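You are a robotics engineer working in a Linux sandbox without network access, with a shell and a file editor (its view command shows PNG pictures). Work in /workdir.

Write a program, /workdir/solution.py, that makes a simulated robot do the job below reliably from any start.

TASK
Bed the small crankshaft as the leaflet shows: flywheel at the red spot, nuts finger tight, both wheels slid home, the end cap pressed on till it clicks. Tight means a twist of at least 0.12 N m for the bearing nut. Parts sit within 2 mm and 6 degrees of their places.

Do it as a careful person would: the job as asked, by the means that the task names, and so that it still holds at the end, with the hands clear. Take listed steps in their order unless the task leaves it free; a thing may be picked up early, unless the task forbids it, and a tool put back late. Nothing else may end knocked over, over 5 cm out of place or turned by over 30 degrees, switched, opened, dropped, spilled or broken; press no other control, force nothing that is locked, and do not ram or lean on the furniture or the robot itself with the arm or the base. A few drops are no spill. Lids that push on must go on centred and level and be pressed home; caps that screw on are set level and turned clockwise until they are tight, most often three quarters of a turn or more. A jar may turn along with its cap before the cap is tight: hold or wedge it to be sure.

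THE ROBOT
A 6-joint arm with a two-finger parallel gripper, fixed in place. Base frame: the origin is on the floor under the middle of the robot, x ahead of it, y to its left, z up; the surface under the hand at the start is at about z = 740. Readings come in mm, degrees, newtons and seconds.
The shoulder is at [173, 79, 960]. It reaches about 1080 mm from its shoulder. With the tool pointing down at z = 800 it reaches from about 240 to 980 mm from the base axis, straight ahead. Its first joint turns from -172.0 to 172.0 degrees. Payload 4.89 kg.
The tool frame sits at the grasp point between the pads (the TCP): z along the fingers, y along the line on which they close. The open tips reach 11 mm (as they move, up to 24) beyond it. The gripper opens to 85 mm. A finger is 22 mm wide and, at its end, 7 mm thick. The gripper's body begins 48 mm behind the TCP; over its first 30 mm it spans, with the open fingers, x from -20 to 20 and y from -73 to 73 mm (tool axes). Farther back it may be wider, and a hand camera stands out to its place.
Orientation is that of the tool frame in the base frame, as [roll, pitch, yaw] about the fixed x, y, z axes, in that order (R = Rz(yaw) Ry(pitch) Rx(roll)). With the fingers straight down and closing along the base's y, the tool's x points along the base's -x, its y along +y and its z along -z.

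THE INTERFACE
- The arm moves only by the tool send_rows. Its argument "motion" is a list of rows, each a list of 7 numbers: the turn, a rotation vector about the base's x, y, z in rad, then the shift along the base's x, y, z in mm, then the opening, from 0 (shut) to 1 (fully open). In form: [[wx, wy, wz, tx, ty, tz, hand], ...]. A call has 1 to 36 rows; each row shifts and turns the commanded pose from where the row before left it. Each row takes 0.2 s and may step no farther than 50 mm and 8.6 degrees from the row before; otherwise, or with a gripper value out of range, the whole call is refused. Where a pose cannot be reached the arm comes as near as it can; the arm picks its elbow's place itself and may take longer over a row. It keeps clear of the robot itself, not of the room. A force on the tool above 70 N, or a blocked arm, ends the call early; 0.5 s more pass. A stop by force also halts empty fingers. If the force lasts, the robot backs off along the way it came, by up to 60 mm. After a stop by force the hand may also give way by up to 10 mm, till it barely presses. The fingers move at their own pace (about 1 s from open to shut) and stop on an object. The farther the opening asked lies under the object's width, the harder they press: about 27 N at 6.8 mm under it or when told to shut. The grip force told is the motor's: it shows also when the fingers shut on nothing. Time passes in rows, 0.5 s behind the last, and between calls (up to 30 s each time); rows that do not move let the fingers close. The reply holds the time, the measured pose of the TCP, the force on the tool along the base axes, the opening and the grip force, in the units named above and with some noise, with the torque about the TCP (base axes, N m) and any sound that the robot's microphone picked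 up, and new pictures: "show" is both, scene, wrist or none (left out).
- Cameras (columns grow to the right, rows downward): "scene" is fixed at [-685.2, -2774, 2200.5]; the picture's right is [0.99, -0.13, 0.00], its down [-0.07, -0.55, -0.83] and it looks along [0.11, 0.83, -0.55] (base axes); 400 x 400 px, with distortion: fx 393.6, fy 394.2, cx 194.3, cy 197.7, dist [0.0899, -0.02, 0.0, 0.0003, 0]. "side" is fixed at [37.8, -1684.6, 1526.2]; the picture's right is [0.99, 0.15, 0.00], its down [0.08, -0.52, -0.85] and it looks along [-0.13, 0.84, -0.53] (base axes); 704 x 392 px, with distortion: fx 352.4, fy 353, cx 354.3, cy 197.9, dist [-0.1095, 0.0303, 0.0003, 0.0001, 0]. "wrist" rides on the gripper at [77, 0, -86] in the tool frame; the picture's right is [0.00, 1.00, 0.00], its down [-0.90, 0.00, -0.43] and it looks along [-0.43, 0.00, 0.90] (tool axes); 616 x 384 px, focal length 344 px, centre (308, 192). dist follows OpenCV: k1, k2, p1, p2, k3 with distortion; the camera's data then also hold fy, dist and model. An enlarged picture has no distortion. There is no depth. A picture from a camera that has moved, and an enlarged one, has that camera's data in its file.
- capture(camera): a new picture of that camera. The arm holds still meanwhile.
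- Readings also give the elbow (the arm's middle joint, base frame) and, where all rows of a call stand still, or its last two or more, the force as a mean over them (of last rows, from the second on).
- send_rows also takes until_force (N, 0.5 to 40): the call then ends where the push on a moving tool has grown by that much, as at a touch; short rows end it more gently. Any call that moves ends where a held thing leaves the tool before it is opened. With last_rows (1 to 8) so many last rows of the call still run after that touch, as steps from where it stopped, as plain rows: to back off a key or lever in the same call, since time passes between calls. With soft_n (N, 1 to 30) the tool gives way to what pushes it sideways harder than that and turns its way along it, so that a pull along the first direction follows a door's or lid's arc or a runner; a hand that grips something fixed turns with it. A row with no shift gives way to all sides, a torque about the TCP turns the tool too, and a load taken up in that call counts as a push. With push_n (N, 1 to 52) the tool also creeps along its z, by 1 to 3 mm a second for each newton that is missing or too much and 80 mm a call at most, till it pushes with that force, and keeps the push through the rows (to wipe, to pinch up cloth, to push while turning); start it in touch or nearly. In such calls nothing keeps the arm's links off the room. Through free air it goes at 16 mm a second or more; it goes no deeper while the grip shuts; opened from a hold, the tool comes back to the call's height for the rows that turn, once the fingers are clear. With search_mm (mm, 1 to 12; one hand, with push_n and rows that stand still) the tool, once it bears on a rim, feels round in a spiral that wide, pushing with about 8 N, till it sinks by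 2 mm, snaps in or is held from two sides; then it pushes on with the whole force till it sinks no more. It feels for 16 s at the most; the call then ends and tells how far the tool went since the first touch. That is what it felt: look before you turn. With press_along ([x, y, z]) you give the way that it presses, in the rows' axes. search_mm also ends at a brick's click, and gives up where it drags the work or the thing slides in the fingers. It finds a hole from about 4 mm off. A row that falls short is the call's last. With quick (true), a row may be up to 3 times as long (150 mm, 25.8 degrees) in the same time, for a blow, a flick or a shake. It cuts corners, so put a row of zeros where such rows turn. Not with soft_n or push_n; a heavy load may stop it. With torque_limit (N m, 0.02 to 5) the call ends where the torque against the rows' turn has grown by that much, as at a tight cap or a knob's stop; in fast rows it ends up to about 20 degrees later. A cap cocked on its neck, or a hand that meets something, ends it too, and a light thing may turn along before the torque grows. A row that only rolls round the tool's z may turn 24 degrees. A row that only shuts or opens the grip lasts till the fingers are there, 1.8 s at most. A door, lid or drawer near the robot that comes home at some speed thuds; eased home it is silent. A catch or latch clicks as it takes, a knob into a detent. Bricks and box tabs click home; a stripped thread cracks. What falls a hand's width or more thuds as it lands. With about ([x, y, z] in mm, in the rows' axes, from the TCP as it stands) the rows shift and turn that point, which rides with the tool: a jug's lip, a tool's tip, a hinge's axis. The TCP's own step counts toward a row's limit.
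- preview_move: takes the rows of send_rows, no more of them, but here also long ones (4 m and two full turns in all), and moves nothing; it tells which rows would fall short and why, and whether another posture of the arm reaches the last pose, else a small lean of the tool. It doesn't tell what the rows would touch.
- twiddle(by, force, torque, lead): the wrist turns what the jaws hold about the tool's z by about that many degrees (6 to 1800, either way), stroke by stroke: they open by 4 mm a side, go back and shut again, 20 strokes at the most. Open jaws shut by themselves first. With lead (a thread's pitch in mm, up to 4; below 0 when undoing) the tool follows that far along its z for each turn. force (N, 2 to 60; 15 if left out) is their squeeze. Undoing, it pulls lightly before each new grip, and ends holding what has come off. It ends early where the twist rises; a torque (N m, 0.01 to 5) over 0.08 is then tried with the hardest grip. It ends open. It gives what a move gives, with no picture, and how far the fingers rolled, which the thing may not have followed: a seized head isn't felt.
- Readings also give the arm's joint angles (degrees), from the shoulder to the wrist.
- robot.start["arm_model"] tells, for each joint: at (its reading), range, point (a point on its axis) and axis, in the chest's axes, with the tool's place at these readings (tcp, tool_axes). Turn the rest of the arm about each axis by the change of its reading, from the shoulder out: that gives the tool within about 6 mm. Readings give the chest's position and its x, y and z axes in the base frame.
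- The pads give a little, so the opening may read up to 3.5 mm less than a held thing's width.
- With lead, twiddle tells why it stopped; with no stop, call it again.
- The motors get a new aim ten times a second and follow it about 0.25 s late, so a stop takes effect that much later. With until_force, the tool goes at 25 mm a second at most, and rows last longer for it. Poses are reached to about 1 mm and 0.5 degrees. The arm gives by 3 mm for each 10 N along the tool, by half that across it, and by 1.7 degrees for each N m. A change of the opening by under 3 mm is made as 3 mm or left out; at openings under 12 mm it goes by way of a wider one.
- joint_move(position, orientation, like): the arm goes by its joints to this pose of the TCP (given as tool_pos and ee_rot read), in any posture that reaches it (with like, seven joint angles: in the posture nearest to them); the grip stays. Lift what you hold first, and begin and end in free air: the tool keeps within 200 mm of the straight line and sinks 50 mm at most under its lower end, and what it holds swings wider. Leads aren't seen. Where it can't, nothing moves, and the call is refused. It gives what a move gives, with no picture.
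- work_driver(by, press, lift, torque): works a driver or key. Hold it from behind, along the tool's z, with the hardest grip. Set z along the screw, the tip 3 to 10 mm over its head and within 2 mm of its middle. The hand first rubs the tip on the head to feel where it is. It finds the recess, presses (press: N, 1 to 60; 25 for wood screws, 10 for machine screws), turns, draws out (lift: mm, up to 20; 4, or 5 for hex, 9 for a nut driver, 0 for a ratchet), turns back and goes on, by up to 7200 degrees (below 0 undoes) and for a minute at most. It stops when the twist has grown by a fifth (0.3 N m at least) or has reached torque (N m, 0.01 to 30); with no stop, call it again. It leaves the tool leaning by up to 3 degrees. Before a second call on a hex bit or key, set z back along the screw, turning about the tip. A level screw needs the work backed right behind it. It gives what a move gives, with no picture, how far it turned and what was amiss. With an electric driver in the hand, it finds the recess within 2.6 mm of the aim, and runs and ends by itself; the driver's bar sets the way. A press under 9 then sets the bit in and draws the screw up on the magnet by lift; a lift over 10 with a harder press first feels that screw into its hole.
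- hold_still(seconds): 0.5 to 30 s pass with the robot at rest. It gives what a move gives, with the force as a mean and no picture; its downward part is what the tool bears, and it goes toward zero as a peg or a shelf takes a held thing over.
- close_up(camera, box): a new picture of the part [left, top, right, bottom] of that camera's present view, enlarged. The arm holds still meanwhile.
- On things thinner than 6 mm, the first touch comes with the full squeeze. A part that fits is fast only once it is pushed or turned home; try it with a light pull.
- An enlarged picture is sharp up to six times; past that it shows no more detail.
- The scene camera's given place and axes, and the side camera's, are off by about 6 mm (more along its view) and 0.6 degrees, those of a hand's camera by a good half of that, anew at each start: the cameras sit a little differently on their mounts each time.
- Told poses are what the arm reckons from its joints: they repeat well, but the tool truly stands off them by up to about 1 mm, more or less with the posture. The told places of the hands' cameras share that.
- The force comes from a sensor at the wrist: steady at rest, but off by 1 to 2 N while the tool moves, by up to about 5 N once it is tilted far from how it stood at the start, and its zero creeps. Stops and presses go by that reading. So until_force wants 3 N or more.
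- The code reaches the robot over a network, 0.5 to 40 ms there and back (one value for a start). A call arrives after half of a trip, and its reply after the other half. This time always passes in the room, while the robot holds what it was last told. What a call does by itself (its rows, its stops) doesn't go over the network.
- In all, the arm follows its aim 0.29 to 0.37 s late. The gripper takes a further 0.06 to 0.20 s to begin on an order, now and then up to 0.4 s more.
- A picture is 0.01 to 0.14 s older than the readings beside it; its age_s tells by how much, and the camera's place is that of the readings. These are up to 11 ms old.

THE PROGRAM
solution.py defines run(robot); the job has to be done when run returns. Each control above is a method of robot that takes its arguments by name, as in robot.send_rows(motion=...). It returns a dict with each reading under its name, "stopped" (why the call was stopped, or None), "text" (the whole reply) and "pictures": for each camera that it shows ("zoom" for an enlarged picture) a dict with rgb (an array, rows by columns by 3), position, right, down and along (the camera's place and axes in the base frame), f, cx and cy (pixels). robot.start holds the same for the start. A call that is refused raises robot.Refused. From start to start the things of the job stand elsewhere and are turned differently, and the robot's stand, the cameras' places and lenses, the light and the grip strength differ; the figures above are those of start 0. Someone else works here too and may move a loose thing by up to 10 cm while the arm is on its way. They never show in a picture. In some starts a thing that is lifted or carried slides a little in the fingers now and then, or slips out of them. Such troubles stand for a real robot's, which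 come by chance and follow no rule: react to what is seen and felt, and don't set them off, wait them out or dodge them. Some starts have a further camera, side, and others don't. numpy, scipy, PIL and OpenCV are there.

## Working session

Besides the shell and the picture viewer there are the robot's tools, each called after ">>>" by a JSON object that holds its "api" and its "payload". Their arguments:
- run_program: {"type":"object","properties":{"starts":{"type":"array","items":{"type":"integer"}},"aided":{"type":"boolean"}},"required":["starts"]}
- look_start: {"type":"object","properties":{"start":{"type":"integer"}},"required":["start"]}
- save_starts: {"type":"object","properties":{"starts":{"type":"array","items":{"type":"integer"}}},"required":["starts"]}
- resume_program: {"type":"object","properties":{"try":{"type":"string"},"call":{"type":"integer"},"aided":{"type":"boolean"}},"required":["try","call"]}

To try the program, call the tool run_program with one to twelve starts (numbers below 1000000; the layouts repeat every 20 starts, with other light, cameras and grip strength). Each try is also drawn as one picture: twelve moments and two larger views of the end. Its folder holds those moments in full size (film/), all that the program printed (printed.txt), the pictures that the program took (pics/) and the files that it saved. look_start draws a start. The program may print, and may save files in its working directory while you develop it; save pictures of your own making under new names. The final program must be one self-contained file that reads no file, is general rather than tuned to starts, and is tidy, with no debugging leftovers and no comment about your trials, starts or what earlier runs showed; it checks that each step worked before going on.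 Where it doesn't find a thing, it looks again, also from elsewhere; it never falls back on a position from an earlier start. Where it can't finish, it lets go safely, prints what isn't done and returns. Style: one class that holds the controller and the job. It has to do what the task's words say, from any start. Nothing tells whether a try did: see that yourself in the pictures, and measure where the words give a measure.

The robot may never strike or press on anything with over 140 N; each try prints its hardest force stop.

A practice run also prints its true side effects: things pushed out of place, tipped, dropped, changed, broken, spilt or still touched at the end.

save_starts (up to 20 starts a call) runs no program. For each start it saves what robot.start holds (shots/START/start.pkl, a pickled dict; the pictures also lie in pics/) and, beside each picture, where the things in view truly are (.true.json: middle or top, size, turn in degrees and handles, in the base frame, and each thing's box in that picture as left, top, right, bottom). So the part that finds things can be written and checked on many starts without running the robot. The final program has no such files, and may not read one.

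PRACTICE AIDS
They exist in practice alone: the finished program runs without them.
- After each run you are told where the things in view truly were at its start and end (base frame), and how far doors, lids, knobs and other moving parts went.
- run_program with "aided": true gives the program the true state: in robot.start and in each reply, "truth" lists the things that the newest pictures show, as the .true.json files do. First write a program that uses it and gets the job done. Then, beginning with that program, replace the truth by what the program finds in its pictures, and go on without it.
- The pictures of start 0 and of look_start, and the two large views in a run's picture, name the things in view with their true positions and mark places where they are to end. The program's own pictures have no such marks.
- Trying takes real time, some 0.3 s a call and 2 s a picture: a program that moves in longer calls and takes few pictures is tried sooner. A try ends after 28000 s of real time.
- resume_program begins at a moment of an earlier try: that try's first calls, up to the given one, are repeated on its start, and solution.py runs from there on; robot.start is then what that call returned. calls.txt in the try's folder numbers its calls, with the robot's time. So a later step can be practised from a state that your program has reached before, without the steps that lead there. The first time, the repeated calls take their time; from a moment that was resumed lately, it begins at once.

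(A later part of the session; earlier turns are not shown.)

```bash
cd /workdir; ls; ls src dev; wc -l src/*; cat src/a_geom.py
```

```text
dev
pics
runs
shots
solution.py
src
start0
dev:
a.png
all0.png
all1.png
b.png
build.sh
c.png
cal.pkl
core.py
d.png
fit.py
lib.py
mont.py
off.py
p1.pkl
rec.py
rp.py
t1.py
t10.py
t11.py
t12.py
t13.py
t14.py
t2.py
t3.py
t4.py
t5.py
t6.py
t7.py
t8.py
t9.py
x1.py

src:
a_geom.py
b_arm.py
c_map.py
  597 src/a_geom.py
  208 src/b_arm.py
   85 src/c_map.py
  890 total
"""Beds the small crankshaft in its base, in the order that the leaflet gives.

Everything is found with the wrist camera, by fitting edge models of the kit's
parts to its pictures. Lengths are in mm and angles in degrees; a pose is a
4 x 4 matrix in the robot's base frame unless it is said to be in another.
"""
import itertools
from types import SimpleNamespace as Bag

import cv2
import numpy as np
from numpy.linalg import inv, norm
from scipy import ndimage
from scipy.spatial import ConvexHull
from scipy.spatial.transform import Rotation

X, Y, Z = np.eye(3)


# ---------------------------------------------------------------- geometry

def frame(x=0.0, y=0.0, z=0.0, yaw=0.0, pitch=0.0, roll=0.0):
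    pose = np.eye(4)
    pose[:3, :3] = Rotation.from_euler('xyz', [roll, pitch, yaw], degrees=True).as_matrix()
    pose[:3, 3] = x, y, z
    return pose


def nudge(change):
    """The pose for a shift and a rotation vector, six numbers in all."""
    pose = frame(*change[:3])
    pose[:3, :3] = Rotation.from_rotvec(change[3:], degrees=True).as_matrix()
    return pose


def moved(pose, shift):
    pose = pose.copy()
    pose[:3, 3] += shift
    return pose


def placed(pose, point):
    return moved(pose, point - pose[:3, 3])


def carry(pose, points):
    return np.asarray(points, float) @ pose[:3, :3].T + pose[:3, 3]


def turn_between(a, b):
    return Rotation.from_matrix(b[:3, :3] @ a[:3, :3].T).as_rotvec(degrees=True)


def heading(vector):
    return np.degrees(np.arctan2(vector[1], vector[0]))


def wrap(angle, period=360):
    return (angle + period / 2) % period - period / 2


def unit(vector):
    return vector / norm(vector)


def block(xs, ys, zs):
    return np.array(list(itertools.product(xs, ys, zs)), float)


def polygon(centre, radius, axis, count, start=0.0, span=360.0):
    """Points on a circle about the x, y or z axis (0, 1, 2), with their tangents."""
    angle = np.radians(start + np.arange(count) * span / count)
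    first, second = [k for k in range(3) if k != axis]
    marks = np.zeros((count, 6))
    marks[:, :3] = centre
    marks[:, first] += radius * np.cos(angle)
    marks[:, second] += radius * np.sin(angle)
    marks[:, 3 + first], marks[:, 3 + second] = -np.sin(angle), np.cos(angle)
    return marks


def ring(centre, radius, axis=2):
    return polygon(centre, radius, axis, int(np.clip(3 * radius, 14, 60)))


def line(a, b, trim=1.0):
    """Points along a straight edge, with their tangents."""
    a, b = np.array(a, float), np.array(b, float)
    length, way = norm(b - a), unit(b - a)
    count = int(np.clip(length / 2, 1, 8 + length / 10))
    steps = trim + (np.arange(count) + 0.5) / count * (length - 2 * trim)
    return np.hstack([a + steps[:, None] * way, np.tile(way, (count, 1))])


def outline(corners, z, closed=True, trim=1.0):
    ends = zip(corners, list(corners[1:]) + list(corners[:1]) * closed)
    return np.vstack([line((*a, z), (*b, z), trim) for a, b in ends])


def rectangle(xs, ys, z):
    return outline([(xs[0], ys[0]), (xs[1], ys[0]), (xs[1], ys[1]), (xs[0], ys[1])], z, trim=2)


def uprights(corners, low, high):
    return np.vstack([line((*c, low), (*c, high)) for c in corners])


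def rod(axis, low, high, radius, at=(0, 0)):
    return np.insert(np.array(at, float), axis, low), np.insert(np.array(at, float), axis, high), radius


def flanks(rods, eye):
    """The lines along which round bars end, as seen from the eye."""
    marks = []
    for a, b, radius in rods:
        way = unit(b - a)
        towards = eye - a - way * ((eye - a) @ way)
        if norm(towards) > 2 * radius:
            cos = radius / norm(towards)
            aside = np.sqrt(1 - cos ** 2) * np.cross(way, unit(towards))
            for side in (-1, 1):
                offset = radius * (cos * unit(towards) + side * aside)
                marks.append(line(a + offset, b + offset))
    return marks


def skin(corners, spacing=3.0):
    """Points all over the surface of a convex body."""
    points = []
    for a, b, c in corners[ConvexHull(corners).simplices]:
        count = int(max(norm(b - a), norm(c - a), norm(c - b)) / spacing) + 1
        i, j = np.triu_indices(count + 1)
        points.append(a + np.outer(i / count, b - a) + np.outer(1 - j / count, c - a))
    points = np.vstack(points)
    return points[np.unique(np.round(points / spacing), axis=0, return_index=True)[1]]


def shape(solids=(), edges=(), rods=(), bars=(), spacing=2.0):
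    """A model: convex solids, edges to look for, and round rods (bars have no edges)."""
    solids = list(solids)
    for a, b, radius in list(rods) + list(bars):
        axis = int(np.abs(b - a).argmax())
        solids.append(np.vstack([polygon(end, radius, axis, 16)[:, :3] for end in (a, b)]))
    corners = np.vstack(solids)
    return Bag(solids=solids, rods=list(rods), corners=corners,
               edges=np.vstack([np.zeros((0, 6)), *edges]),
               faces=[np.unique(ConvexHull(s).equations.round(5), axis=0) for s in solids],
               skin=np.vstack([corners] + [skin(s, spacing) for s in solids]),
               size=norm(corners, axis=1).max())


def screened(points, eye, faces):
    """Which points are hidden from the eye by convex bodies, given by their faces."""
    hidden = np.zeros(len(points), bool)
    for planes in faces:
        height = points @ planes[:, :3].T + planes[:, 3] + 0.45
        rise = (eye - points) @ planes[:, :3].T
        cut = -height / np.where(np.abs(rise) < 1e-9, 1e-9, rise)
        enters = np.where(rise <= -1e-9, cut, 0).max(1).clip(0)
        leaves = np.where(rise > -1e-9, cut, 1).min(1).clip(None, 1)
        hidden |= enters < leaves
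    return hidden


# ---------------------------------------------------------------- the kit

PEDESTAL_Y = 50.0     # the base's frame has y along the shaft, the red spot at -y
STUD_X = 27.0
SHAFT_Z = 75.0
PEDESTAL_TOP = 93.0
STUD_TOP = 111.5
RED_SPOT = (-36.0, -98.0, 12.5)
SIDES = (-1, 1)


def base_shape():
    solids = [block((-55, 55), (-120, 120), (0, 12)), block((-47, 47), (-74, 74), (12, 21.5))]
    edges = [rectangle((-54.5, 54.5), (-119.4, 119.4), 12.2), ring(RED_SPOT, 12)]
    rods = []
    for y in (-PEDESTAL_Y, PEDESTAL_Y):
        solids.append(block((-38, 38), (y - 11, y + 11), (21, 57)))
        for side in SIDES:
            solids.append(block((side * 13.5, side * 38), (y - 11, y + 11), (57, PEDESTAL_TOP)))
            edges.append(rectangle((side * 13.9, side * 37.7), (y - 10.75, y + 10.75), 93.1))
            edges.append(line((-12, y + side * 10.75, 57.1), (12, y + side * 10.75, 57.1)))
            rods.append(rod(2, PEDESTAL_TOP + 8, STUD_TOP - 1, 4, (side * STUD_X, y)))
    return shape(solids, edges, rods, spacing=3)


def bearing_shape():
    """Channel up and along y."""
    half = [(7.2, -14), (16.5, -14), (16.5, -11.5), (13, -11.5), (13, 11.5), (16.5, 11.5), (16.5, 14), (7.2, 14)]
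    solids, edges = [block((-13, 13), (-14, 14), (-9, 2))], []
    for side in SIDES:
        corners = [(side * x, y) for x, y in half]
        solids += [block((side * 7, side * 13), (-14, 14), (-9, 9)),
                   block((side * 13, side * 16.5), (-14, -11.5), (-9, 9)),
                   block((side * 13, side * 16.5), (11.5, 14), (-9, 9))]
        edges += [outline(corners, 9, trim=0.5), outline(corners, -9, False, 0.5),
                  line((-7, side * 14, -9), (7, side * 14, -9)),
                  uprights([corners[1], corners[6]], -9, 9),
                  polygon((0, side * 14, 9), 7.2, 1, 8, 190, 180)]
    return shape(solids, edges)


def keep_shape():
    corners = [(-39, -7), (-35, -11), (35, -11), (39, -7), (39, 7), (35, 11), (-35, 11), (-39, 7)]
    edges = []
    for z, side in itertools.product((-5, 5), SIDES):
        edges += [line((-33, side * 11, z), (33, side * 11, z)), line((side * 39, -6, z), (side * 39, 6, z)),
                  ring((side * STUD_X, 0, z), 4.45)]
    edges += [ring((0, 0, z), 3.36) for z in (-5, 5)]
    return shape([np.array([(*c, z) for c in corners for z in (-5, 5)], float)], edges)


def nut_shape():
    """Two flats face along y."""
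    corners = polygon((0, 0, 0), 9.8, 2, 6)[:, :2]
    edges = [uprights(corners, -5.5, 5.5)]
    for z in (-5.4, 5.4):
        edges += [outline(corners * 0.975, z), ring((0, 0, z), 4.4)]
    return shape([np.array([(*c, z) for c in corners for z in (-5.5, 5.5)])], edges)


def oiler_shape():
    """Stem down."""
    return shape(edges=[ring((0, 0, 14), 7.4), ring((0, 0, -4.5), 7), ring((0, 0, -14), 2.9)],
                 rods=[rod(2, -14, -5, 3), rod(2, -5, 10, 7), rod(2, 10.5, 14, 7.5)])


def crankshaft_shape():
    """Along y, the red collar at -y, the crank hanging down."""
    rods = [rod(1, -104, -68, 6), rod(1, -68, -36, 7), rod(1, -32, -18, 7),
            rod(1, 18, 32, 7), rod(1, 36, 68, 7), rod(1, 68, 98, 5)]
    bars = [rod(1, -35.7, -32, 9.5), rod(1, 32, 35.7, 9.5), rod(1, -8, 8, 7, (0, -22))]
    edges = [ring((0, y, 0), r, 1) for y, r in ((-103.8, 5.6), (-29, 7), (-21, 7), (97.8, 4.6))]
    solids = []
    for side in SIDES:
        edges += [polygon((0, side * y, 0), 13.8, 1, 12, 7, 180) for y in (8, 18)]
        solids.append(np.vstack([polygon((0, side * y, z), r, 1, 16)[:, :3]
                                 for y in (8, 18) for z, r in ((0, 14), (-22, 12))]))
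    return shape(solids, edges, rods, bars)


def flywheel_shape():
    return shape(edges=[ring((0, side * y, 0), r, 1) for side in SIDES for y, r in ((8, 49.7), (8, 42), (12, 11.7))],
                 rods=[rod(1, -8, 8, 50), rod(1, -12, -8, 12), rod(1, 8, 12, 12)])


def cap_shape():
    """Open towards +y."""
    cone = np.vstack([polygon((0, y, 0), r, 1, 16)[:, :3] for y, r in ((-10, 7.2), (-6, 11))])
    return shape([cone], [ring((0, -10, 0), 7.2, 1), ring((0, -6, 0), 11, 1), ring((0, 10, 0), 10.8, 1)],
                 [rod(1, -6, 10, 11)])


def pinion_shape():
    """The hub towards +y."""
    return shape(edges=[ring((0, 12, 0), 9.7, 1), ring((0, 0, 0), 10, 1), ring((0, 0, 0), 17, 1),
                        ring((0, -12, 0), 17, 1)],
                 rods=[rod(1, 0, 12, 10), rod(1, -12, 0, 17.5)])


def stand_shape(ys, peg, low, high):
    """A block with a peg, in the frame of the part that hangs on it."""
    corners = list(itertools.product((-25, 25), ys))
    return shape([block((-25, 25), ys, (low, high))],
                 [rectangle((-24.6, 24.6), (ys[0] + 0.4, ys[1] - 0.4), high - 0.4), uprights(corners, low + 8, high - 2)],
                 bars=[rod(1, *peg, 4.5)], spacing=3)


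def cradle_shape():
    solids, edges = [block((-20, 20), (-57, 57), (-44, -38))], []
    for x, y in itertools.product(SIDES, SIDES):
        solids += [block((x * 7.5, x * 20), (y * 43, y * 57), (-38, 0.7)),
                   block((0, x * 20), (y * 43, y * 57), (-38, -7))]
        edges.append(rectangle((x * 8, x * 19.7), (y * 43.3, y * 56.7), 0.4))
    return shape(solids, edges, spacing=3)


def rack_shape():
    return shape([block((-45, 45), (-14, 14), (-15, 0))],
                 [rectangle((-45, 45), (-14, 14), 0)] + [ring((side * 25, 0, 0), 3.4) for side in SIDES], spacing=3)


def leaflet_shape(width):
    """A board that leans back from its front edge, which lies along y."""
    profile = [(-1, 0), (-1, 7), (148, 268), (156, 268), (195, 0)]
    return shape([np.array([(x, side * width / 2, z) for x, z in profile for side in SIDES])], spacing=5)


def pillar_shape(points, height):
    """Something unknown that covers these points of the table."""
    corners = np.vstack([points[:, :2] + (dx, dy) for dx in SIDES for dy in SIDES])
    corners = corners[ConvexHull(corners).vertices]
    return shape([np.array([(*c, z) for c in corners for z in (0, height)])], spacing=3 if height < 50 else 12)


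def joined(a, b):
    return Bag(edges=np.vstack([a.edges, b.edges]), rods=a.rods + b.rods, faces=a.faces + b.faces,
               size=max(a.size, b.size))


SHAPES = {
    'base': base_shape(), 'half bearing': bearing_shape(), 'keep': keep_shape(), 'nut': nut_shape(),
    'oiler': oiler_shape(), 'crankshaft': crankshaft_shape(), 'flywheel': flywheel_shape(),
    'end cap': cap_shape(), 'pinion': pinion_shape(), 'rack': rack_shape(),
}
STANDS = {    # what the part waits on, and the height of the part's axis there
    'crankshaft': (cradle_shape(), 44.0),
    'flywheel': (stand_shape((13, 37), (-5, 13), -61, 13), 61.0),
    'end cap': (stand_shape((11, 35), (0, 11), -44, 12), 44.0),
    'pinion': (stand_shape((-37, -13), (-13, 5), -44, 12), 44.0),
}
RESTS = {    # how a part can lie: its turn, the height of its middle, and the yaw after which it looks the same
    'half bearing': [(frame(), 9, 180), (frame(pitch=180), 9, 180), (frame(pitch=90), 16.5, 360),
                     (frame(roll=90), 14, 360)],
    'keep': [(frame(), 5, 180), (frame(roll=90), 11, 180)],
    'nut': [(frame(), 5.5, 60), (frame(roll=90), 8.5, 180)],
    'oiler': [(frame(), 14, 0), (frame(roll=88), 7.1, 360), (frame(roll=180), 14, 0)],
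    'end cap': [(frame(), 11, 360), (frame(roll=90), 10, 0), (frame(roll=-90), 10, 0)],
    'pinion': [(frame(), 17.5, 360), (frame(roll=90), 12, 0), (frame(roll=-90), 12, 0)],
}
LOOSE = {'half bearing': 4, 'keep': 2, 'nut': 4, 'oiler': 2}


# ---------------------------------------------------------------- the hand

DOWN = frame(pitch=180)    # fingers down and closing along y, the camera on the robot's side
SHOULDER = np.array([60.0, 0.0, 960.0])    # where the arm's first two axes meet
CAMERA_TILT = 25.5
TABLE_Z = 740.0


def tip_length(opening):
    """How far the fingertips reach beyond the TCP."""
    return 24.1 - 57.15 * (1 - np.sqrt(1 - ((opening / 2 - 5.3) / 57.15) ** 2))


def hand_boxes(opening):
    """The gripper and the wrist as boxes in the tool frame: their least and greatest corners."""
    tip, half = tip_length(opening), opening / 2
    boxes = [((-20, -73, -100), (20, 73, -62)), ((-38, -38, -160), (38, 38, -85)),
             ((-53, -18, -125), (98, 18, -78)), ((-60, -60, -300), (60, 60, -160)),
             ((-19, -half - 36, -62), (19, half + 36, tip - 52))]
    for side in SIDES:
        for width, out, low, high in ((11, 7, 0, 7), (11, 13, 7, 37), (18, 16, 37, 42), (18, 32, 42, 54)):
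            ys = sorted((side * half, side * (half + out)))
            boxes.append(((-width, ys[0], tip - high), (width, ys[1], tip - low)))
    return np.array(boxes, float)


def hand_things(tool, opening):
    """The fingers, as far as they hide things from the camera."""
    solids = [block(*box.T) for box in hand_boxes(opening)[4:]]
    faces = [np.c_[np.r_[np.eye(3), -np.eye(3)], np.r_[-s.max(0), s.min(0)]] for s in solids]
    return [Bag(shape=Bag(solids=solids, faces=faces, size=120.0), pose=tool)]


def pad_shape(opening):
    """The light sides of the two pads, which face the camera."""
    tip, edges = tip_length(opening), []
    for side in SIDES:
        ys, zs = side * (opening / 2 + np.array([1.58, 6.65])), tip - np.array([3.0, 37.2])
        edges += [line((11, y, zs[0]), (11, y, zs[1])) for y in ys]
        edges += [line((11, ys[0], z), (11, ys[1], z), 0.3) for z in zs] * 4
    return Bag(edges=np.vstack(edges), rods=[], faces=[], size=60.0)


def posture(tool):
    """The arm's bearing, the reach that it has to spare, and the turn of its wrist."""
    wrist = tool[:3, 3] - 242 * tool[:3, 2] - SHOULDER
    radius = np.hypot(*wrist[:2])
    bearing = heading(wrist) - np.degrees(np.arcsin(min(134 / radius, 1)))
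    across = frame(yaw=bearing)[:3, 1]
    outward = unit(np.cross(tool[:3, 2], across))
    spare = min(817 - norm(wrist - 134 * across - 100 * outward), radius - 215, np.hypot(*tool[:2, 3]) - 265)
    return bearing, spare, np.degrees(np.arctan2(-tool[:3, 1] @ outward, tool[:3, 1] @ np.cross(outward, tool[:3, 2])))


def reachable(tool, spare=8):
    _, left, wrist = posture(tool)
    return left > spare and abs(wrist) < 160


def way_between(start, end, count):
    """Poses along a straight line, the wrist turning the way that its range allows."""
    ends = []
    for tool in (start, end):
        axis = np.cross(-Z, tool[:3, 2])
        lean = axis / max(norm(axis), 1e-9) * np.degrees(np.arctan2(norm(axis), -tool[2, 2]))
        yaw = heading((nudge(np.r_[0, 0, 0, -lean]) @ tool @ DOWN)[:2, 0])
        bearing, _, wrist = posture(tool)
        ends.append(np.r_[tool[:3, 3], lean, bearing + wrist + wrap(yaw - bearing - wrist)])
    if count is None:
        return norm(ends[1][:3] - ends[0][:3]), norm(ends[1][3:6] - ends[0][3:6]) + abs(ends[1][6] - ends[0][6])
    return [nudge(step[:6]) @ frame(yaw=step[6]) @ DOWN for step in np.linspace(*ends, count + 1)[1:]]


def box_distance(points, boxes):
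    """The least distance of the points from the boxes; below zero inside one."""
    least = 99.0
    for low, high in boxes if len(points) else ():
        beyond = np.maximum(low - points, points - high)
        near = beyond[beyond.max(1) < least]
        if len(near):
            least = min(least, (norm(near.clip(0), axis=1) + near.max(1).clip(None, 0)).min())
    return least


# ---------------------------------------------------------------- pictures

def project(view, points):
    seen = carry(inv(view.pose), points)
    return view.f * seen[..., :2] / seen[..., 2:].clip(1) + view.centre


def on_level(view, pixels, z):
    """Where the rays through these pixels meet a level plane."""
    flat = (np.asarray(pixels, float) - view.centre) / view.f
    rays = np.concatenate([flat, np.ones_like(flat[..., :1])], -1) @ view.pose[:3, :3].T
    return view.pose[:3, 3] + rays * (z - view.pose[2, 3]) / rays[..., 2:].clip(None, -1e-3)


def in_picture(view, pixels, margin=3):
    return ((pixels > margin) & (pixels < np.array(view.image.shape[1::-1]) - 1 - margin)).all(-1)


def pick_pixels(image, pixels):
    column = np.rint(pixels[..., 0]).astype(int).clip(0, image.shape[1] - 1)
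    return image[np.rint(pixels[..., 1]).astype(int).clip(0, image.shape[0] - 1), column]


def silhouette(view, things, grow=0.0):
    """The pixels that these things cover, grown by so many mm."""
    mask = np.zeros(view.image.shape[:2], np.uint8)
    for thing in things:
        for solid in thing.shape.solids:
            corners = carry(thing.pose, solid)
            depth = carry(inv(view.pose), corners)[:, 2]
            if depth.max() > 20 and depth.min() > 2:
                hull = cv2.convexHull(np.rint(project(view, corners).clip(-2e4, 2e4)).astype(np.int32))
                cv2.fillConvexPoly(mask, hull, 1)
                cv2.polylines(mask, [hull], True, 1, int(np.clip(2 * grow * view.f / depth.mean(), 1, 60)))
    return mask > 0


def tints(image):
    """Log brightness, red against blue, and green against the two."""
    red, green, blue = np.log(cv2.GaussianBlur(image, (0, 0), 0.8) + 8).transpose(2, 0, 1)
    return np.stack([(red + green + blue) / 3, red - blue, green - (red + blue) / 2], -1)


def foreground(view, table_tint):
    """The pixels that do not have the table's colour."""
    tint = tints(view.image) - np.r_[0, table_tint]
    plain = (np.abs(tint[..., 1]) < 0.15) & (np.abs(tint[..., 2] + 0.1 * tint[..., 1]) < 0.04)
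    return ~plain | (tint[..., 0] > np.median(tint[..., 0][plain] if plain.any() else 0) + 0.5)


def edge_maps(view):
    """How strongly an edge shows at each pixel, for eight directions of its normal."""
    if view.maps is None:
        smooth = cv2.GaussianBlur(view.image, (0, 0), 0.8)
        dx, dy = (cv2.Sobel(smooth, -1, *order) / 8 for order in ((1, 0), (0, 1)))
        even, odd = (dx * dx - dy * dy).sum(2), 2 * (dx * dy).sum(2)
        maps = []
        for angle in np.arange(8) * np.pi / 4:
            strength = np.sqrt((even * np.cos(angle) + odd * np.sin(angle)).clip(0))
            strength = np.float32(strength ** 2 / (strength ** 2 + 9.0 ** 2))
            maps.append(cv2.GaussianBlur(strength, (0, 0), 1.0))
        view.maps = np.stack(maps, -1)
    return view.maps


def visible_edges(view, thing, others=()):
    """The thing's edge points that the view should show: their places, pixels and normals."""
    eye = view.pose[:3, 3]
    own_eye = carry(inv(thing.pose), eye)
    marks = np.vstack([thing.shape.edges, *flanks(thing.shape.rods, own_eye)])
    marks = marks[~screened(marks[:, :3], own_eye, thing.shape.faces)]
    points = carry(thing.pose, marks[:, :3])
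    pixels = project(view, points)
    along = project(view, points + 0.1 * marks[:, 3:] @ thing.pose[:3, :3].T) - pixels
    length = norm(along, axis=1)
    shown = in_picture(view, pixels) & (length > 0.03 * view.f / norm(points - eye, axis=1))
    way = unit(eye - thing.pose[:3, 3])
    for other in others:
        apart = other.pose[:3, 3] - thing.pose[:3, 3]
        if other is not thing and norm(apart - way * max(apart @ way, 0)) < thing.shape.size + other.shape.size:
            back = inv(other.pose)
            shown &= ~screened(carry(back, points), carry(back, eye), other.shape.faces)
    normals = along[:, ::-1] * (-1, 1) / length[:, None].clip(1e-9)
    return marks[shown, :3], pixels[shown], normals[shown]


def nearest_edges(view, pixels, normals, reach):
    """How far along each normal the picture's edge lies, and whether there is one."""
    steps = np.arange(-reach - 1, reach + 1.01, 0.5)
    profile = 0
    for aside in (-1.5, 0, 1.5):
        grid = np.float32(pixels[:, None] + normals[:, None] * steps[:, None]
                          + aside * (normals[:, ::-1] * (-1, 1))[:, None])
        profile += cv2.remap(view.image, grid[..., 0], grid[..., 1], cv2.INTER_LINEAR,
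                             borderMode=cv2.BORDER_REPLICATE) / 3
    slope, steps = norm(profile[:, 2:] - profile[:, :-2], axis=2), steps[1:-1]
    peak = np.zeros(slope.shape, bool)
    peak[:, 1:-1] = (slope[:, 1:-1] >= slope[:, 2:]) & (slope[:, 1:-1] > slope[:, :-2])
    best = (peak * slope * np.exp(-(steps / reach) ** 2)).argmax(1).clip(1, len(steps) - 2)
    rows = np.arange(len(pixels))
    before, top, after = (slope[rows, best + k] for k in (-1, 0, 1))
    fine = (0.5 * (before - after) / np.minimum(before - 2 * top + after, -1e-6)).clip(-1, 1)
    return steps[best] + 0.5 * fine, peak[rows, best] & (top > 5)


def edge_misses(view, thing, others, reach):
    """How far the picture's edges lie off the thing's, in pixels, and how that changes with
    the thing's pose and the camera's; also pixels per mm and the number of edges sought."""
    own, pixels, normals = visible_edges(view, thing, others)
    if not len(own):
        return np.zeros(0), np.zeros((0, 12)), np.zeros(0), 0
    arm = own @ thing.pose[:3, :3].T
    seen = carry(inv(view.pose), arm + thing.pose[:3, 3])
    scale = view.f / seen[:, 2]
    misses, found = nearest_edges(view, pixels, normals, max(2.0, reach * np.median(scale)))
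    in_camera = scale[:, None] * np.c_[normals, -(normals * seen[:, :2]).sum(1) / seen[:, 2]]
    in_room = in_camera @ view.pose[:3, :3].T
    slopes = np.c_[in_room, np.radians(np.cross(arm, in_room)), -in_camera, -np.radians(np.cross(seen, in_camera))]
    return misses[found], slopes[found], scale[found], len(own)


def fit(views, thing, spread, others=(), reaches=(3.0, 2.0, 1.2, 0.8, 0.8), axes=np.eye(3), anchors=()):
    """Moves the thing till its edges lie on those in the pictures; gives the share found.

    spread tells how far it may shift and turn along the axes, and reaches how
    far off edges are sought in each round. With anchors, pairs of a view and a
    thing of known pose, the camera's mount is corrected in all the views too.
    """
    axes = axes[:3, :3]
    weight = 1 / np.maximum(np.r_[spread, np.array([4, 4, 6, 0.6, 0.6, 0.6]) * bool(anchors)], 1e-4) ** 2
    total, share = np.zeros(12), 0.0
    for reach in reaches:
        sets = [edge_misses(view, thing, [*others, *view.hand], reach) for view in views]
        for view, anchor in anchors if reach < 2 else ():
            sets.append(edge_misses(view, anchor, (), reach))
            sets[-1][1][:, :6] = 0
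        sought = sum(each[3] for each in sets)
        if sought < 12:
            return 0.0
        misses, slopes, scales = (np.concatenate([each[k] for each in sets]) for k in range(3))
        slopes = np.c_[slopes[:, :3] @ axes, slopes[:, 3:6] @ axes, slopes[:, 6:]]
        change, width = np.zeros(12), np.maximum(0.7, reach * scales / 4)
        for _ in range(6):
            trust = 0.5 / (width ** 2 + (misses - slopes @ change) ** 2)
            change = np.linalg.solve(slopes.T * trust @ slopes + np.diag(weight),
                                     slopes.T * trust @ misses - weight * total)
        total += change
        share = (np.abs(misses - slopes @ change) < np.maximum(1.0, 0.45 * scales)).sum() / sought
        turn = nudge(np.r_[0, 0, 0, axes @ change[3:6]])
        thing.pose = placed(turn @ thing.pose, thing.pose[:3, 3] + axes @ change[:3])
        for view in [*views, *(view for view, _ in anchors)] if anchors else ():
            view.pose = view.pose @ nudge(change[6:])
    return share


def support(views, thing, others=()):
    """How many of the thing's edge points the pictures show, and how many they should."""
    sets = [edge_misses(view, thing, [*others, *view.hand], 0.8) for view in views]
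    return (sum((np.abs(misses) < np.maximum(1.0, 0.45 * scales)).sum() for misses, _, scales, _ in sets),
            sum(each[3] for each in sets))


def merit(views, thing, others=()):
    found, sought = support(views, thing, others)
    return found - 1.3 * (sought - found)


def sweep(views, model, poses, radius, step, ways=(X, Y)):
    """Slides each pose about; gives its best score and pose, the best first."""
    steps = np.arange(-radius, radius + 0.01, step)
    shifts = np.array([a * ways[0] + b * ways[1] for a in steps for b in steps])
    results = []
    for pose in poses:
        score, count = np.zeros(len(shifts)), 0
        for view in views:
            own, pixels, normals = visible_edges(view, Bag(shape=model, pose=pose), view.hand)
            thin = slice(None, None, len(own) // 150 + 1)
            points, pixels, normals = carry(pose, own[thin]), pixels[thin], normals[thin]
            slope = np.stack([project(view, points + way) - pixels for way in (X, Y, Z)], 0)
            spots = np.rint(pixels + np.tensordot(shifts, slope, 1)).astype(int)
            maps = edge_maps(view)
            direction = np.rint(np.arctan2(normals[:, 1], normals[:, 0]) * 8 / np.pi).astype(int) % 8
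            score += maps[spots[..., 1].clip(0, maps.shape[0] - 1), spots[..., 0].clip(0, maps.shape[1] - 1),
                          direction].sum(1)
            count += len(points)
        results.append((score.max() / (count + 10), moved(pose, shifts[score.argmax()])))
    return sorted(results, key=lambda result: -result[0])
```

```bash
cd /workdir; cat src/b_arm.py; cat src/c_map.py; cat dev/build.sh; cat dev/rec.py; cat dev/x1.py
```

```text
def camera_pose(shot):
    pose = frame(*shot['position'])
    pose[:3, :3] = Rotation.from_matrix(np.transpose([shot['right'], shot['down'], shot['along']])).as_matrix()
    return pose


# ---------------------------------------------------------------- the job

class CrankshaftFitter:
    """Finds the kit, keeps a model of what is on the table, and puts the parts together."""

    def __init__(self, robot):
        self.robot = robot
        self.reading = robot.start
        self.aim = self.tool()                   # the pose that the arm was last told
        self.opening = min(85.0, self.reading['width'])
        self.start_shot = robot.start['pictures']['wrist']
        self.told_mount = inv(self.aim) @ camera_pose(self.start_shot)
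        self.mount = self.told_mount             # the camera's pose in the tool frame
        self.table = TABLE_Z
        self.table_tint = None
        self.base = None
        self.things = []
        self.held = None
        self.heard = ''

    # ---- moving

    def tool(self):
        return frame(*self.reading['tool_pos'], *self.reading['ee_rot'][::-1])

    def send(self, rows, **options):
        """Runs the rows; gives the reason if they were cut short."""
        for first in range(0, len(rows), 36):
            self.reading = self.robot.send_rows(motion=rows[first:first + 36], **options)
            self.heard += str(self.reading.get('heard') or '')
            if self.reading['stopped']:
                break
        return self.reading['stopped']

    def move(self, goal, step=40.0, settle=0, **options):
        """Goes straight to a pose; tells whether nothing stopped the arm."""
        distance, angle = way_between(self.aim, goal, None)
        poses = [self.aim] + way_between(self.aim, goal, int(max(distance / step, angle / 8)) + 1) + [goal] * settle
        stopped = self.send([[*np.radians(turn_between(a, b)).tolist(), *(b - a)[:3, 3].tolist(), self.opening / 85]
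                             for a, b in zip(poses, poses[1:])], **options)
        astray = norm((self.tool() - goal)[:3, 3]) > 12
        self.aim = self.tool() if stopped or astray or 'push_n' in options or 'soft_n' in options else goal
        return not (stopped or astray)

    def shift(self, by, **options):
        return self.move(moved(self.aim, by), **options)

    def set_opening(self, opening):
        self.opening = float(np.clip(opening, 0, 85))
        self.send([[0.0] * 6 + [self.opening / 85]])

    def cloud(self, around, radius, skip=()):
        """Points on everything near a place, thinned out away from it."""
        points = np.vstack([np.zeros((0, 3))] + [
            carry(thing.pose, thing.shape.skin) for thing in self.things
            if thing is not self.held and not any(thing is other for other in skip)
            and norm((thing.pose[:3, 3] - around)[:2]) < radius + thing.shape.size])
        distance = norm(points - around, axis=1)
        far = points[(distance >= 55) & (norm((points - around)[:, :2], axis=1) < radius)]
        return np.vstack([points[distance < 55], far[np.unique(np.round(far / 6), axis=0, return_index=True)[1]]])

    def room(self, tool, boxes, cloud):
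        """The least gap between these boxes of the hand and the cloud or the table."""
        lowest = (np.minimum(boxes[:, 0] * tool[2, :3], boxes[:, 1] * tool[2, :3]).sum(1) + tool[2, 3]).min()
        return min(lowest - self.table, box_distance(carry(inv(tool), cloud), boxes))

    def bulk(self):
        """The boxes that the hand and what it holds take up."""
        if not self.held:
            return hand_boxes(self.opening)
        corners = carry(self.held.in_hand, self.held.shape.corners)
        return np.vstack([hand_boxes(self.held.width), [[corners.min(0), corners.max(0)]]])

    def travel(self, goal, settle=2):
        """Goes to a pose over the top of whatever is in the way."""
        middle, boxes = (self.aim + goal)[:3, 3] / 2, self.bulk()
        distance, angle = way_between(self.aim, goal, None)
        cloud = self.cloud(middle + 400 * Z, distance / 2 + 280)
        wanted = min(18.0, self.room(self.aim, boxes, cloud) - 1, self.room(goal, boxes, cloud) - 1)
        for height in [None, *np.arange(min(self.aim[2, 3], goal[2, 3]), self.table + 420, 20)]:
            ends = [end if height is None else self.raised(end, height) for end in (self.aim, goal)]
            way = way_between(*ends, int(max(distance / 14, angle / 6)) + 1)
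            if all(self.room(pose, boxes, cloud) > (wanted if distance < 40 else 18) for pose in way):
                break
        for pose in (*ends, goal):
            if max(way_between(self.aim, pose, None)) > 0.05:
                last = max(way_between(pose, goal, None)) <= 0.05
                if not self.move(pose, settle=settle * last) and self.reading['stopped']:
                    self.shift(40 * Z)
                    return False
        return True

    def raised(self, tool, height):
        """The pose lifted to that height, and drawn in if the arm would not reach it there."""
        tool = moved(tool, Z * max(0, height - tool[2, 3]))
        inward = -unit((tool[:3, 3] - SHOULDER) * (1, 1, 0))
        while height > 0 and posture(tool)[1] < 4 and norm(tool[:2, 3]) > 600:
            tool = moved(tool, 4 * inward)
        return tool

    # ---- looking

    def view_of(self, shot):
        tool = placed(camera_pose(shot) @ inv(self.told_mount), self.tool()[:3, 3])
        return Bag(image=cv2.GaussianBlur(np.float32(shot['rgb']), (0, 0), 0.7), maps=None, tool=tool,
                   pose=tool @ self.mount, f=shot['f'], centre=np.array([shot['cx'], shot['cy']]),
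                   hand=hand_things(tool, self.reading['width']))

    def picture(self, target=None, height=None):
        """A wrist picture; with a target, enlarged to show so many mm from top to bottom round it."""
        if target is None:
            return self.view_of(self.robot.capture(camera='wrist')['pictures']['wrist'])
        lens = self.start_shot
        size = np.array(lens['rgb'].shape[1::-1])
        seen = carry(inv(self.tool() @ self.mount), target)
        span = size * np.clip(height * lens['f'] / seen[2] / size[1], 0.25, 1)
        corner = (lens['f'] * seen[:2] / seen[2] + (lens['cx'], lens['cy']) - span / 2).clip(0, size - span)
        box = np.rint(np.r_[corner, corner + span]).astype(int).tolist()
        return self.view_of(self.robot.close_up(camera='wrist', box=box)['pictures']['zoom'])

    def viewpoint(self, target, distance, yaw, slant, above=10.0):
        """The tool pose that sees the target at a slant from upright, so far above the picture's middle."""
        tool = frame(yaw=yaw, pitch=CAMERA_TILT - above - slant) @ DOWN
        eye = target + distance * frame(yaw=yaw, pitch=-slant)[:3, 2]
        return placed(tool, eye - tool[:3, :3] @ self.mount[:3, 3])

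    def look_from(self, poses, target=None, height=None):
        """Takes a picture from the first of these poses that the arm can get to."""
        for pose in poses:
            if reachable(pose) and self.room(pose, self.bulk(), self.cloud(pose[:3, 3], 280)) > 15:
                if self.travel(pose):
                    return self.picture(target, height)
        return None

    # ---- finding the base

    def green_patch(self, view):
        """The middle of the largest green patch, if that is large enough for the base."""
        labels, count = ndimage.label(ndimage.binary_opening(tints(view.image)[..., 2] > 0.11, iterations=2))
        if not count:
            return None
        rows, columns = np.nonzero(labels == np.bincount(labels.ravel())[1:].argmax() + 1)
        points = on_level(view, np.c_[columns, rows], self.table + 30)
        area = (norm(points - view.pose[:3, 3], axis=1) ** 2).sum() / view.f ** 2
        return np.median(points, axis=0) if area > 4000 and norm(points.mean(0)[:2]) < 1000 else None

    def find_base(self):
        self.move(self.raised(self.aim, self.table + 400))
        for bearing in (0, -35, 35, -70, 70, -105, 105):
            self.move(frame(yaw=bearing) @ frame(480, 0, self.table + 450) @ DOWN, settle=2)
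            middle = self.green_patch(self.picture())
            for _ in range(2 if middle is not None else 0):
                view = self.look_from(self.viewpoint(middle, 390, heading(middle), slant) for slant in (10, 20, 0, 30))
                middle = view and self.green_patch(view)
                if middle is None:
                    break
                base = self.base_in(view, middle)
                if base:
                    return base
        raise RuntimeError('the base was not found')

    def base_in(self, view, middle):
        poses = [frame(*middle[:2], self.table, yaw) for yaw in range(0, 180, 3)]
        pose = sweep([view], SHAPES['base'], poses, 28, 2)[0][1]
        ends = [pose, pose @ frame(yaw=180)]
        greenness = [pick_pixels(tints(view.image)[..., 2], project(view, carry(end, RED_SPOT))) for end in ends]
        base = Bag(kind='base', shape=SHAPES['base'], pose=ends[int(np.argmin(greenness))])
        share = fit([view], base, (5, 5, 5, 0, 0, 3), reaches=(5, 4, 3, 2, 2))
        return base if share > 0.55 and min(greenness) < -0.15 else None

    def calibrate(self):
        """Fits the base's pose and the camera's mount together, from all round the base and from the pads."""
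        yaw, target = heading(self.base.pose[:2, 0]), carry(self.base.pose, (0, 0, 60))
        yaw = heading(target) + wrap(yaw - heading(target), 180)
        self.set_opening(60)
        views = []
        for turn, slant, distance in ((0, 20, 300), (-90, 20, 250), (0, 45, 280), (90, 20, 250), (40, 0, 240)):
            poses = (self.viewpoint(target, distance, yaw + turn * share, slant * share, 5)
                     for share in (1, 0.8, 0.6, 0.4))
            views.append(self.look_from(poses, target, 190))
        pads = self.picture(carry(self.tool(), (11, 0, 3)), 62)
        anchors = [(pads, Bag(shape=pad_shape(self.reading['width']), pose=pads.tool))]
        views = [view for view in views if view]
        share = fit(views, self.base, (10, 10, 10, 0, 0, 5), reaches=(8, 6, 4, 3, 2, 2, 1.5, 1.2, 1, 0.8, 0.6), anchors=anchors)
        self.mount = inv(pads.tool) @ pads.pose
        self.table = self.base.pose[2, 3]
        return share > 0.6

    def survey_views(self):
        """Pictures of the whole table round the base."""
        self.set_opening(85)
        yaw = heading(self.base.pose[:2, 0])
        yaw = heading(self.base.pose[:2, 3]) + wrap(yaw - heading(self.base.pose[:2, 3]), 180)
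        views = []
        for row, x in enumerate((-210, 0, 210)):
            for y in (-280, 0, 280)[::1 - 2 * (row % 2)]:
                target = carry(placed(frame(yaw=yaw), self.base.pose[:3, 3]), (x, y, 0))
                views.append(self.look_from(self.viewpoint(target, 410 / np.cos(np.radians(slant)), yaw, slant)
                                            for slant in (0, 8, -8, 16, -16, 24, -24, 32)))
        return [view for view in views if view]

    # ---- mapping the table

    def cover(self, views):
        """A grid on the table, where it shows something not yet known, and where it is bare."""
        xs, ys = np.meshgrid(np.arange(-380, 420, 2.0), np.arange(-560, 621, 2.0), indexing='ij')
        cells = carry(self.base.pose, np.stack([xs, ys, np.full(xs.shape, 9.5)], -1))
        seen, covered = np.zeros((2, *xs.shape))
        known = [thing for thing in self.things if thing is not self.held]
        for view in views:
            pixels = project(view, cells)
            shown = in_picture(view, pixels) & ~pick_pixels(silhouette(view, known + view.hand, 2.0), pixels)
            seen += shown
            covered += shown & pick_pixels(foreground(view, self.table_tint), pixels)
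        return cells, covered > 0.6 * seen, covered < 0.4 * seen

    def patches(self, views):
        """The points of each patch of the table that is covered by something not yet known."""
        cells, covered, _ = self.cover(views)
        labels, count = ndimage.label(ndimage.binary_opening(covered, np.ones((2, 2))), np.ones((3, 3)))
        sizes = np.bincount(labels.ravel(), minlength=count + 1)
        return [cells[labels == k] for k in range(1, count + 1) if sizes[k] >= 14]

    def add(self, kind, model, pose, **more):
        self.things.append(Bag(kind=kind, shape=model, pose=pose, fitted=False, **more))
        return self.things[-1]

    def forget(self, thing):
        self.things = [other for other in self.things if other is not thing]

    def add_pillar(self, kind, points, height):
        middle = np.r_[points.mean(0)[:2], self.table]
        return self.add(kind, pillar_shape(points - middle, height), frame(*middle))

    def map_fixtures(self, views):
        """Finds the leaflet, the room's edge, the rack, and the parts that wait on stands."""
        self.table_tint = np.median(np.vstack([tints(v.image)[:200:4, ::4, 1:].reshape(-1, 2) for v in views]), 0)
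        self.map_leaflet(views)
        for patch in self.patches(views):
            if norm(np.ptp(patch, axis=0)) > 350 or norm(patch.mean(0) - self.base.pose[:3, 3]) > 520:
                for piece in np.unique(patch[:, :2] // 150, axis=0):
                    self.add_pillar('surroundings', patch[(patch[:, :2] // 150 == piece).all(1)],
                                    330 if norm(np.ptp(patch, axis=0)) > 350 else 60)
        for kind, (stand, height) in STANDS.items():
            pose = self.find_upright(views, joined(SHAPES[kind], stand), height)
            if pose is not None:
                self.add('stand', stand, pose.copy(), part=kind)
                self.add(kind, SHAPES[kind], pose, stand=self.things[-1], views=[])
        pose = self.find_upright(views, SHAPES['rack'], 15.0)
        if pose is not None:
            self.add('rack', SHAPES['rack'], pose)

    def map_leaflet(self, views):
        for patch in self.patches(views):
            if len(patch) > 5000:
                centre, size, angle = cv2.minAreaRect(np.float32(patch[:, :2]))
                angle += 90 * (size[0] > size[1])
                angle = heading(centre - self.base.pose[:2, 3]) + wrap(angle - heading(centre - self.base.pose[:2, 3]), 180)
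                local = carry(inv(frame(*centre, self.table, angle)), patch)
                front = np.percentile(local[:, 0], 0.3)
                ends = np.percentile(local[local[:, 0] < front + 16, 1], (0.3, 99.7))
                if min(size) > 80 and 300 < np.ptp(ends) < 500:
                    self.add('leaflet', leaflet_shape(np.ptp(ends) + 6),
                             frame(*centre, self.table, angle) @ frame(front, ends.mean()))

    def find_upright(self, views, model, height):
        """The pose of something that stands square to the base with its origin at that height."""
        points = np.vstack([np.zeros((0, 3)), *self.patches(views)])
        tiles, counts = np.unique(np.round(points[:, :2] / 50), axis=0, return_counts=True)
        for turn in (0, 180, 90, -90):
            guesses = []
            for x, y in 50 * tiles[counts > 15]:
                pose = frame(x, y, self.table + height, heading(self.base.pose[:2, 0]) + turn)
                near = sorted((view for view in views if in_picture(view, project(view, pose[:3, 3]), 25)),
                              key=lambda view: norm(view.pose[:3, 3] - pose[:3, 3]))[:3]
                guesses += [(*sweep(near, model, [pose], 27, 1.5)[0], near)] if near else []
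            best = None
            for _, pose, near in sorted(guesses, key=lambda guess: -guess[0])[:4]:
                thing = Bag(shape=model, pose=pose)
                share = fit(near, thing, (3, 3, 0.3, 0, 0, 1), self.things)
                if share > 0.62 and (best is None or share > best[0]):
                    best = share, thing.pose
            if best:
                return best[1]
        return None
#!/bin/bash
cd /workdir; cat src/[a-z]_*.py > dev/core.py; cat dev/core.py $1 dev/rec.py > solution.py; python -c "import ast;ast.parse(open('solution.py').read())"


# ---- development recorder
import pickle as _pk, io as _io, traceback as _tb
class _Rec:
    def __init__(s, robot):
        s._r = robot; s.start = robot.start; s.Refused = robot.Refused; s._f = open('rec.pkl', 'wb'); s._n = 0
        s._dump('start', {}, robot.start)
    def _dump(s, name, kw, r):
        r = dict(r)
        r['pictures'] = {k: {**p, 'rgb': cv2.imencode('.png', p['rgb'])[1].tobytes()} for k, p in (r.get('pictures') or {}).items() if k in ('wrist', 'zoom')}
        _pk.dump((name, kw, r), s._f); s._f.flush()
    def __getattr__(s, name):
        def call(**kw):
            r = getattr(s._r, name)(**kw); s._n += 1; s._dump(name, kw, r); return r
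        return call
_run = run
def run(robot):
    try: _run(_Rec(robot))
    except Exception: print('CRASH', _tb.format_exc()[-1500:])

def run(robot):
    s = CrankshaftFitter(robot)
    s.base = s.find_base(); s.things.append(s.base)
    ok = s.calibrate()
    print(ok, s.base.pose[:3,3].round(1), round(heading(s.base.pose[:2,0]),2))
    for w in (85, 30, 8):
        s.set_opening(w); s.move(s.aim, settle=2); s.picture(carry(s.tool(), (11, 0, 3)), 70 if w>50 else 50)
    print(len(s.survey_views()))
```

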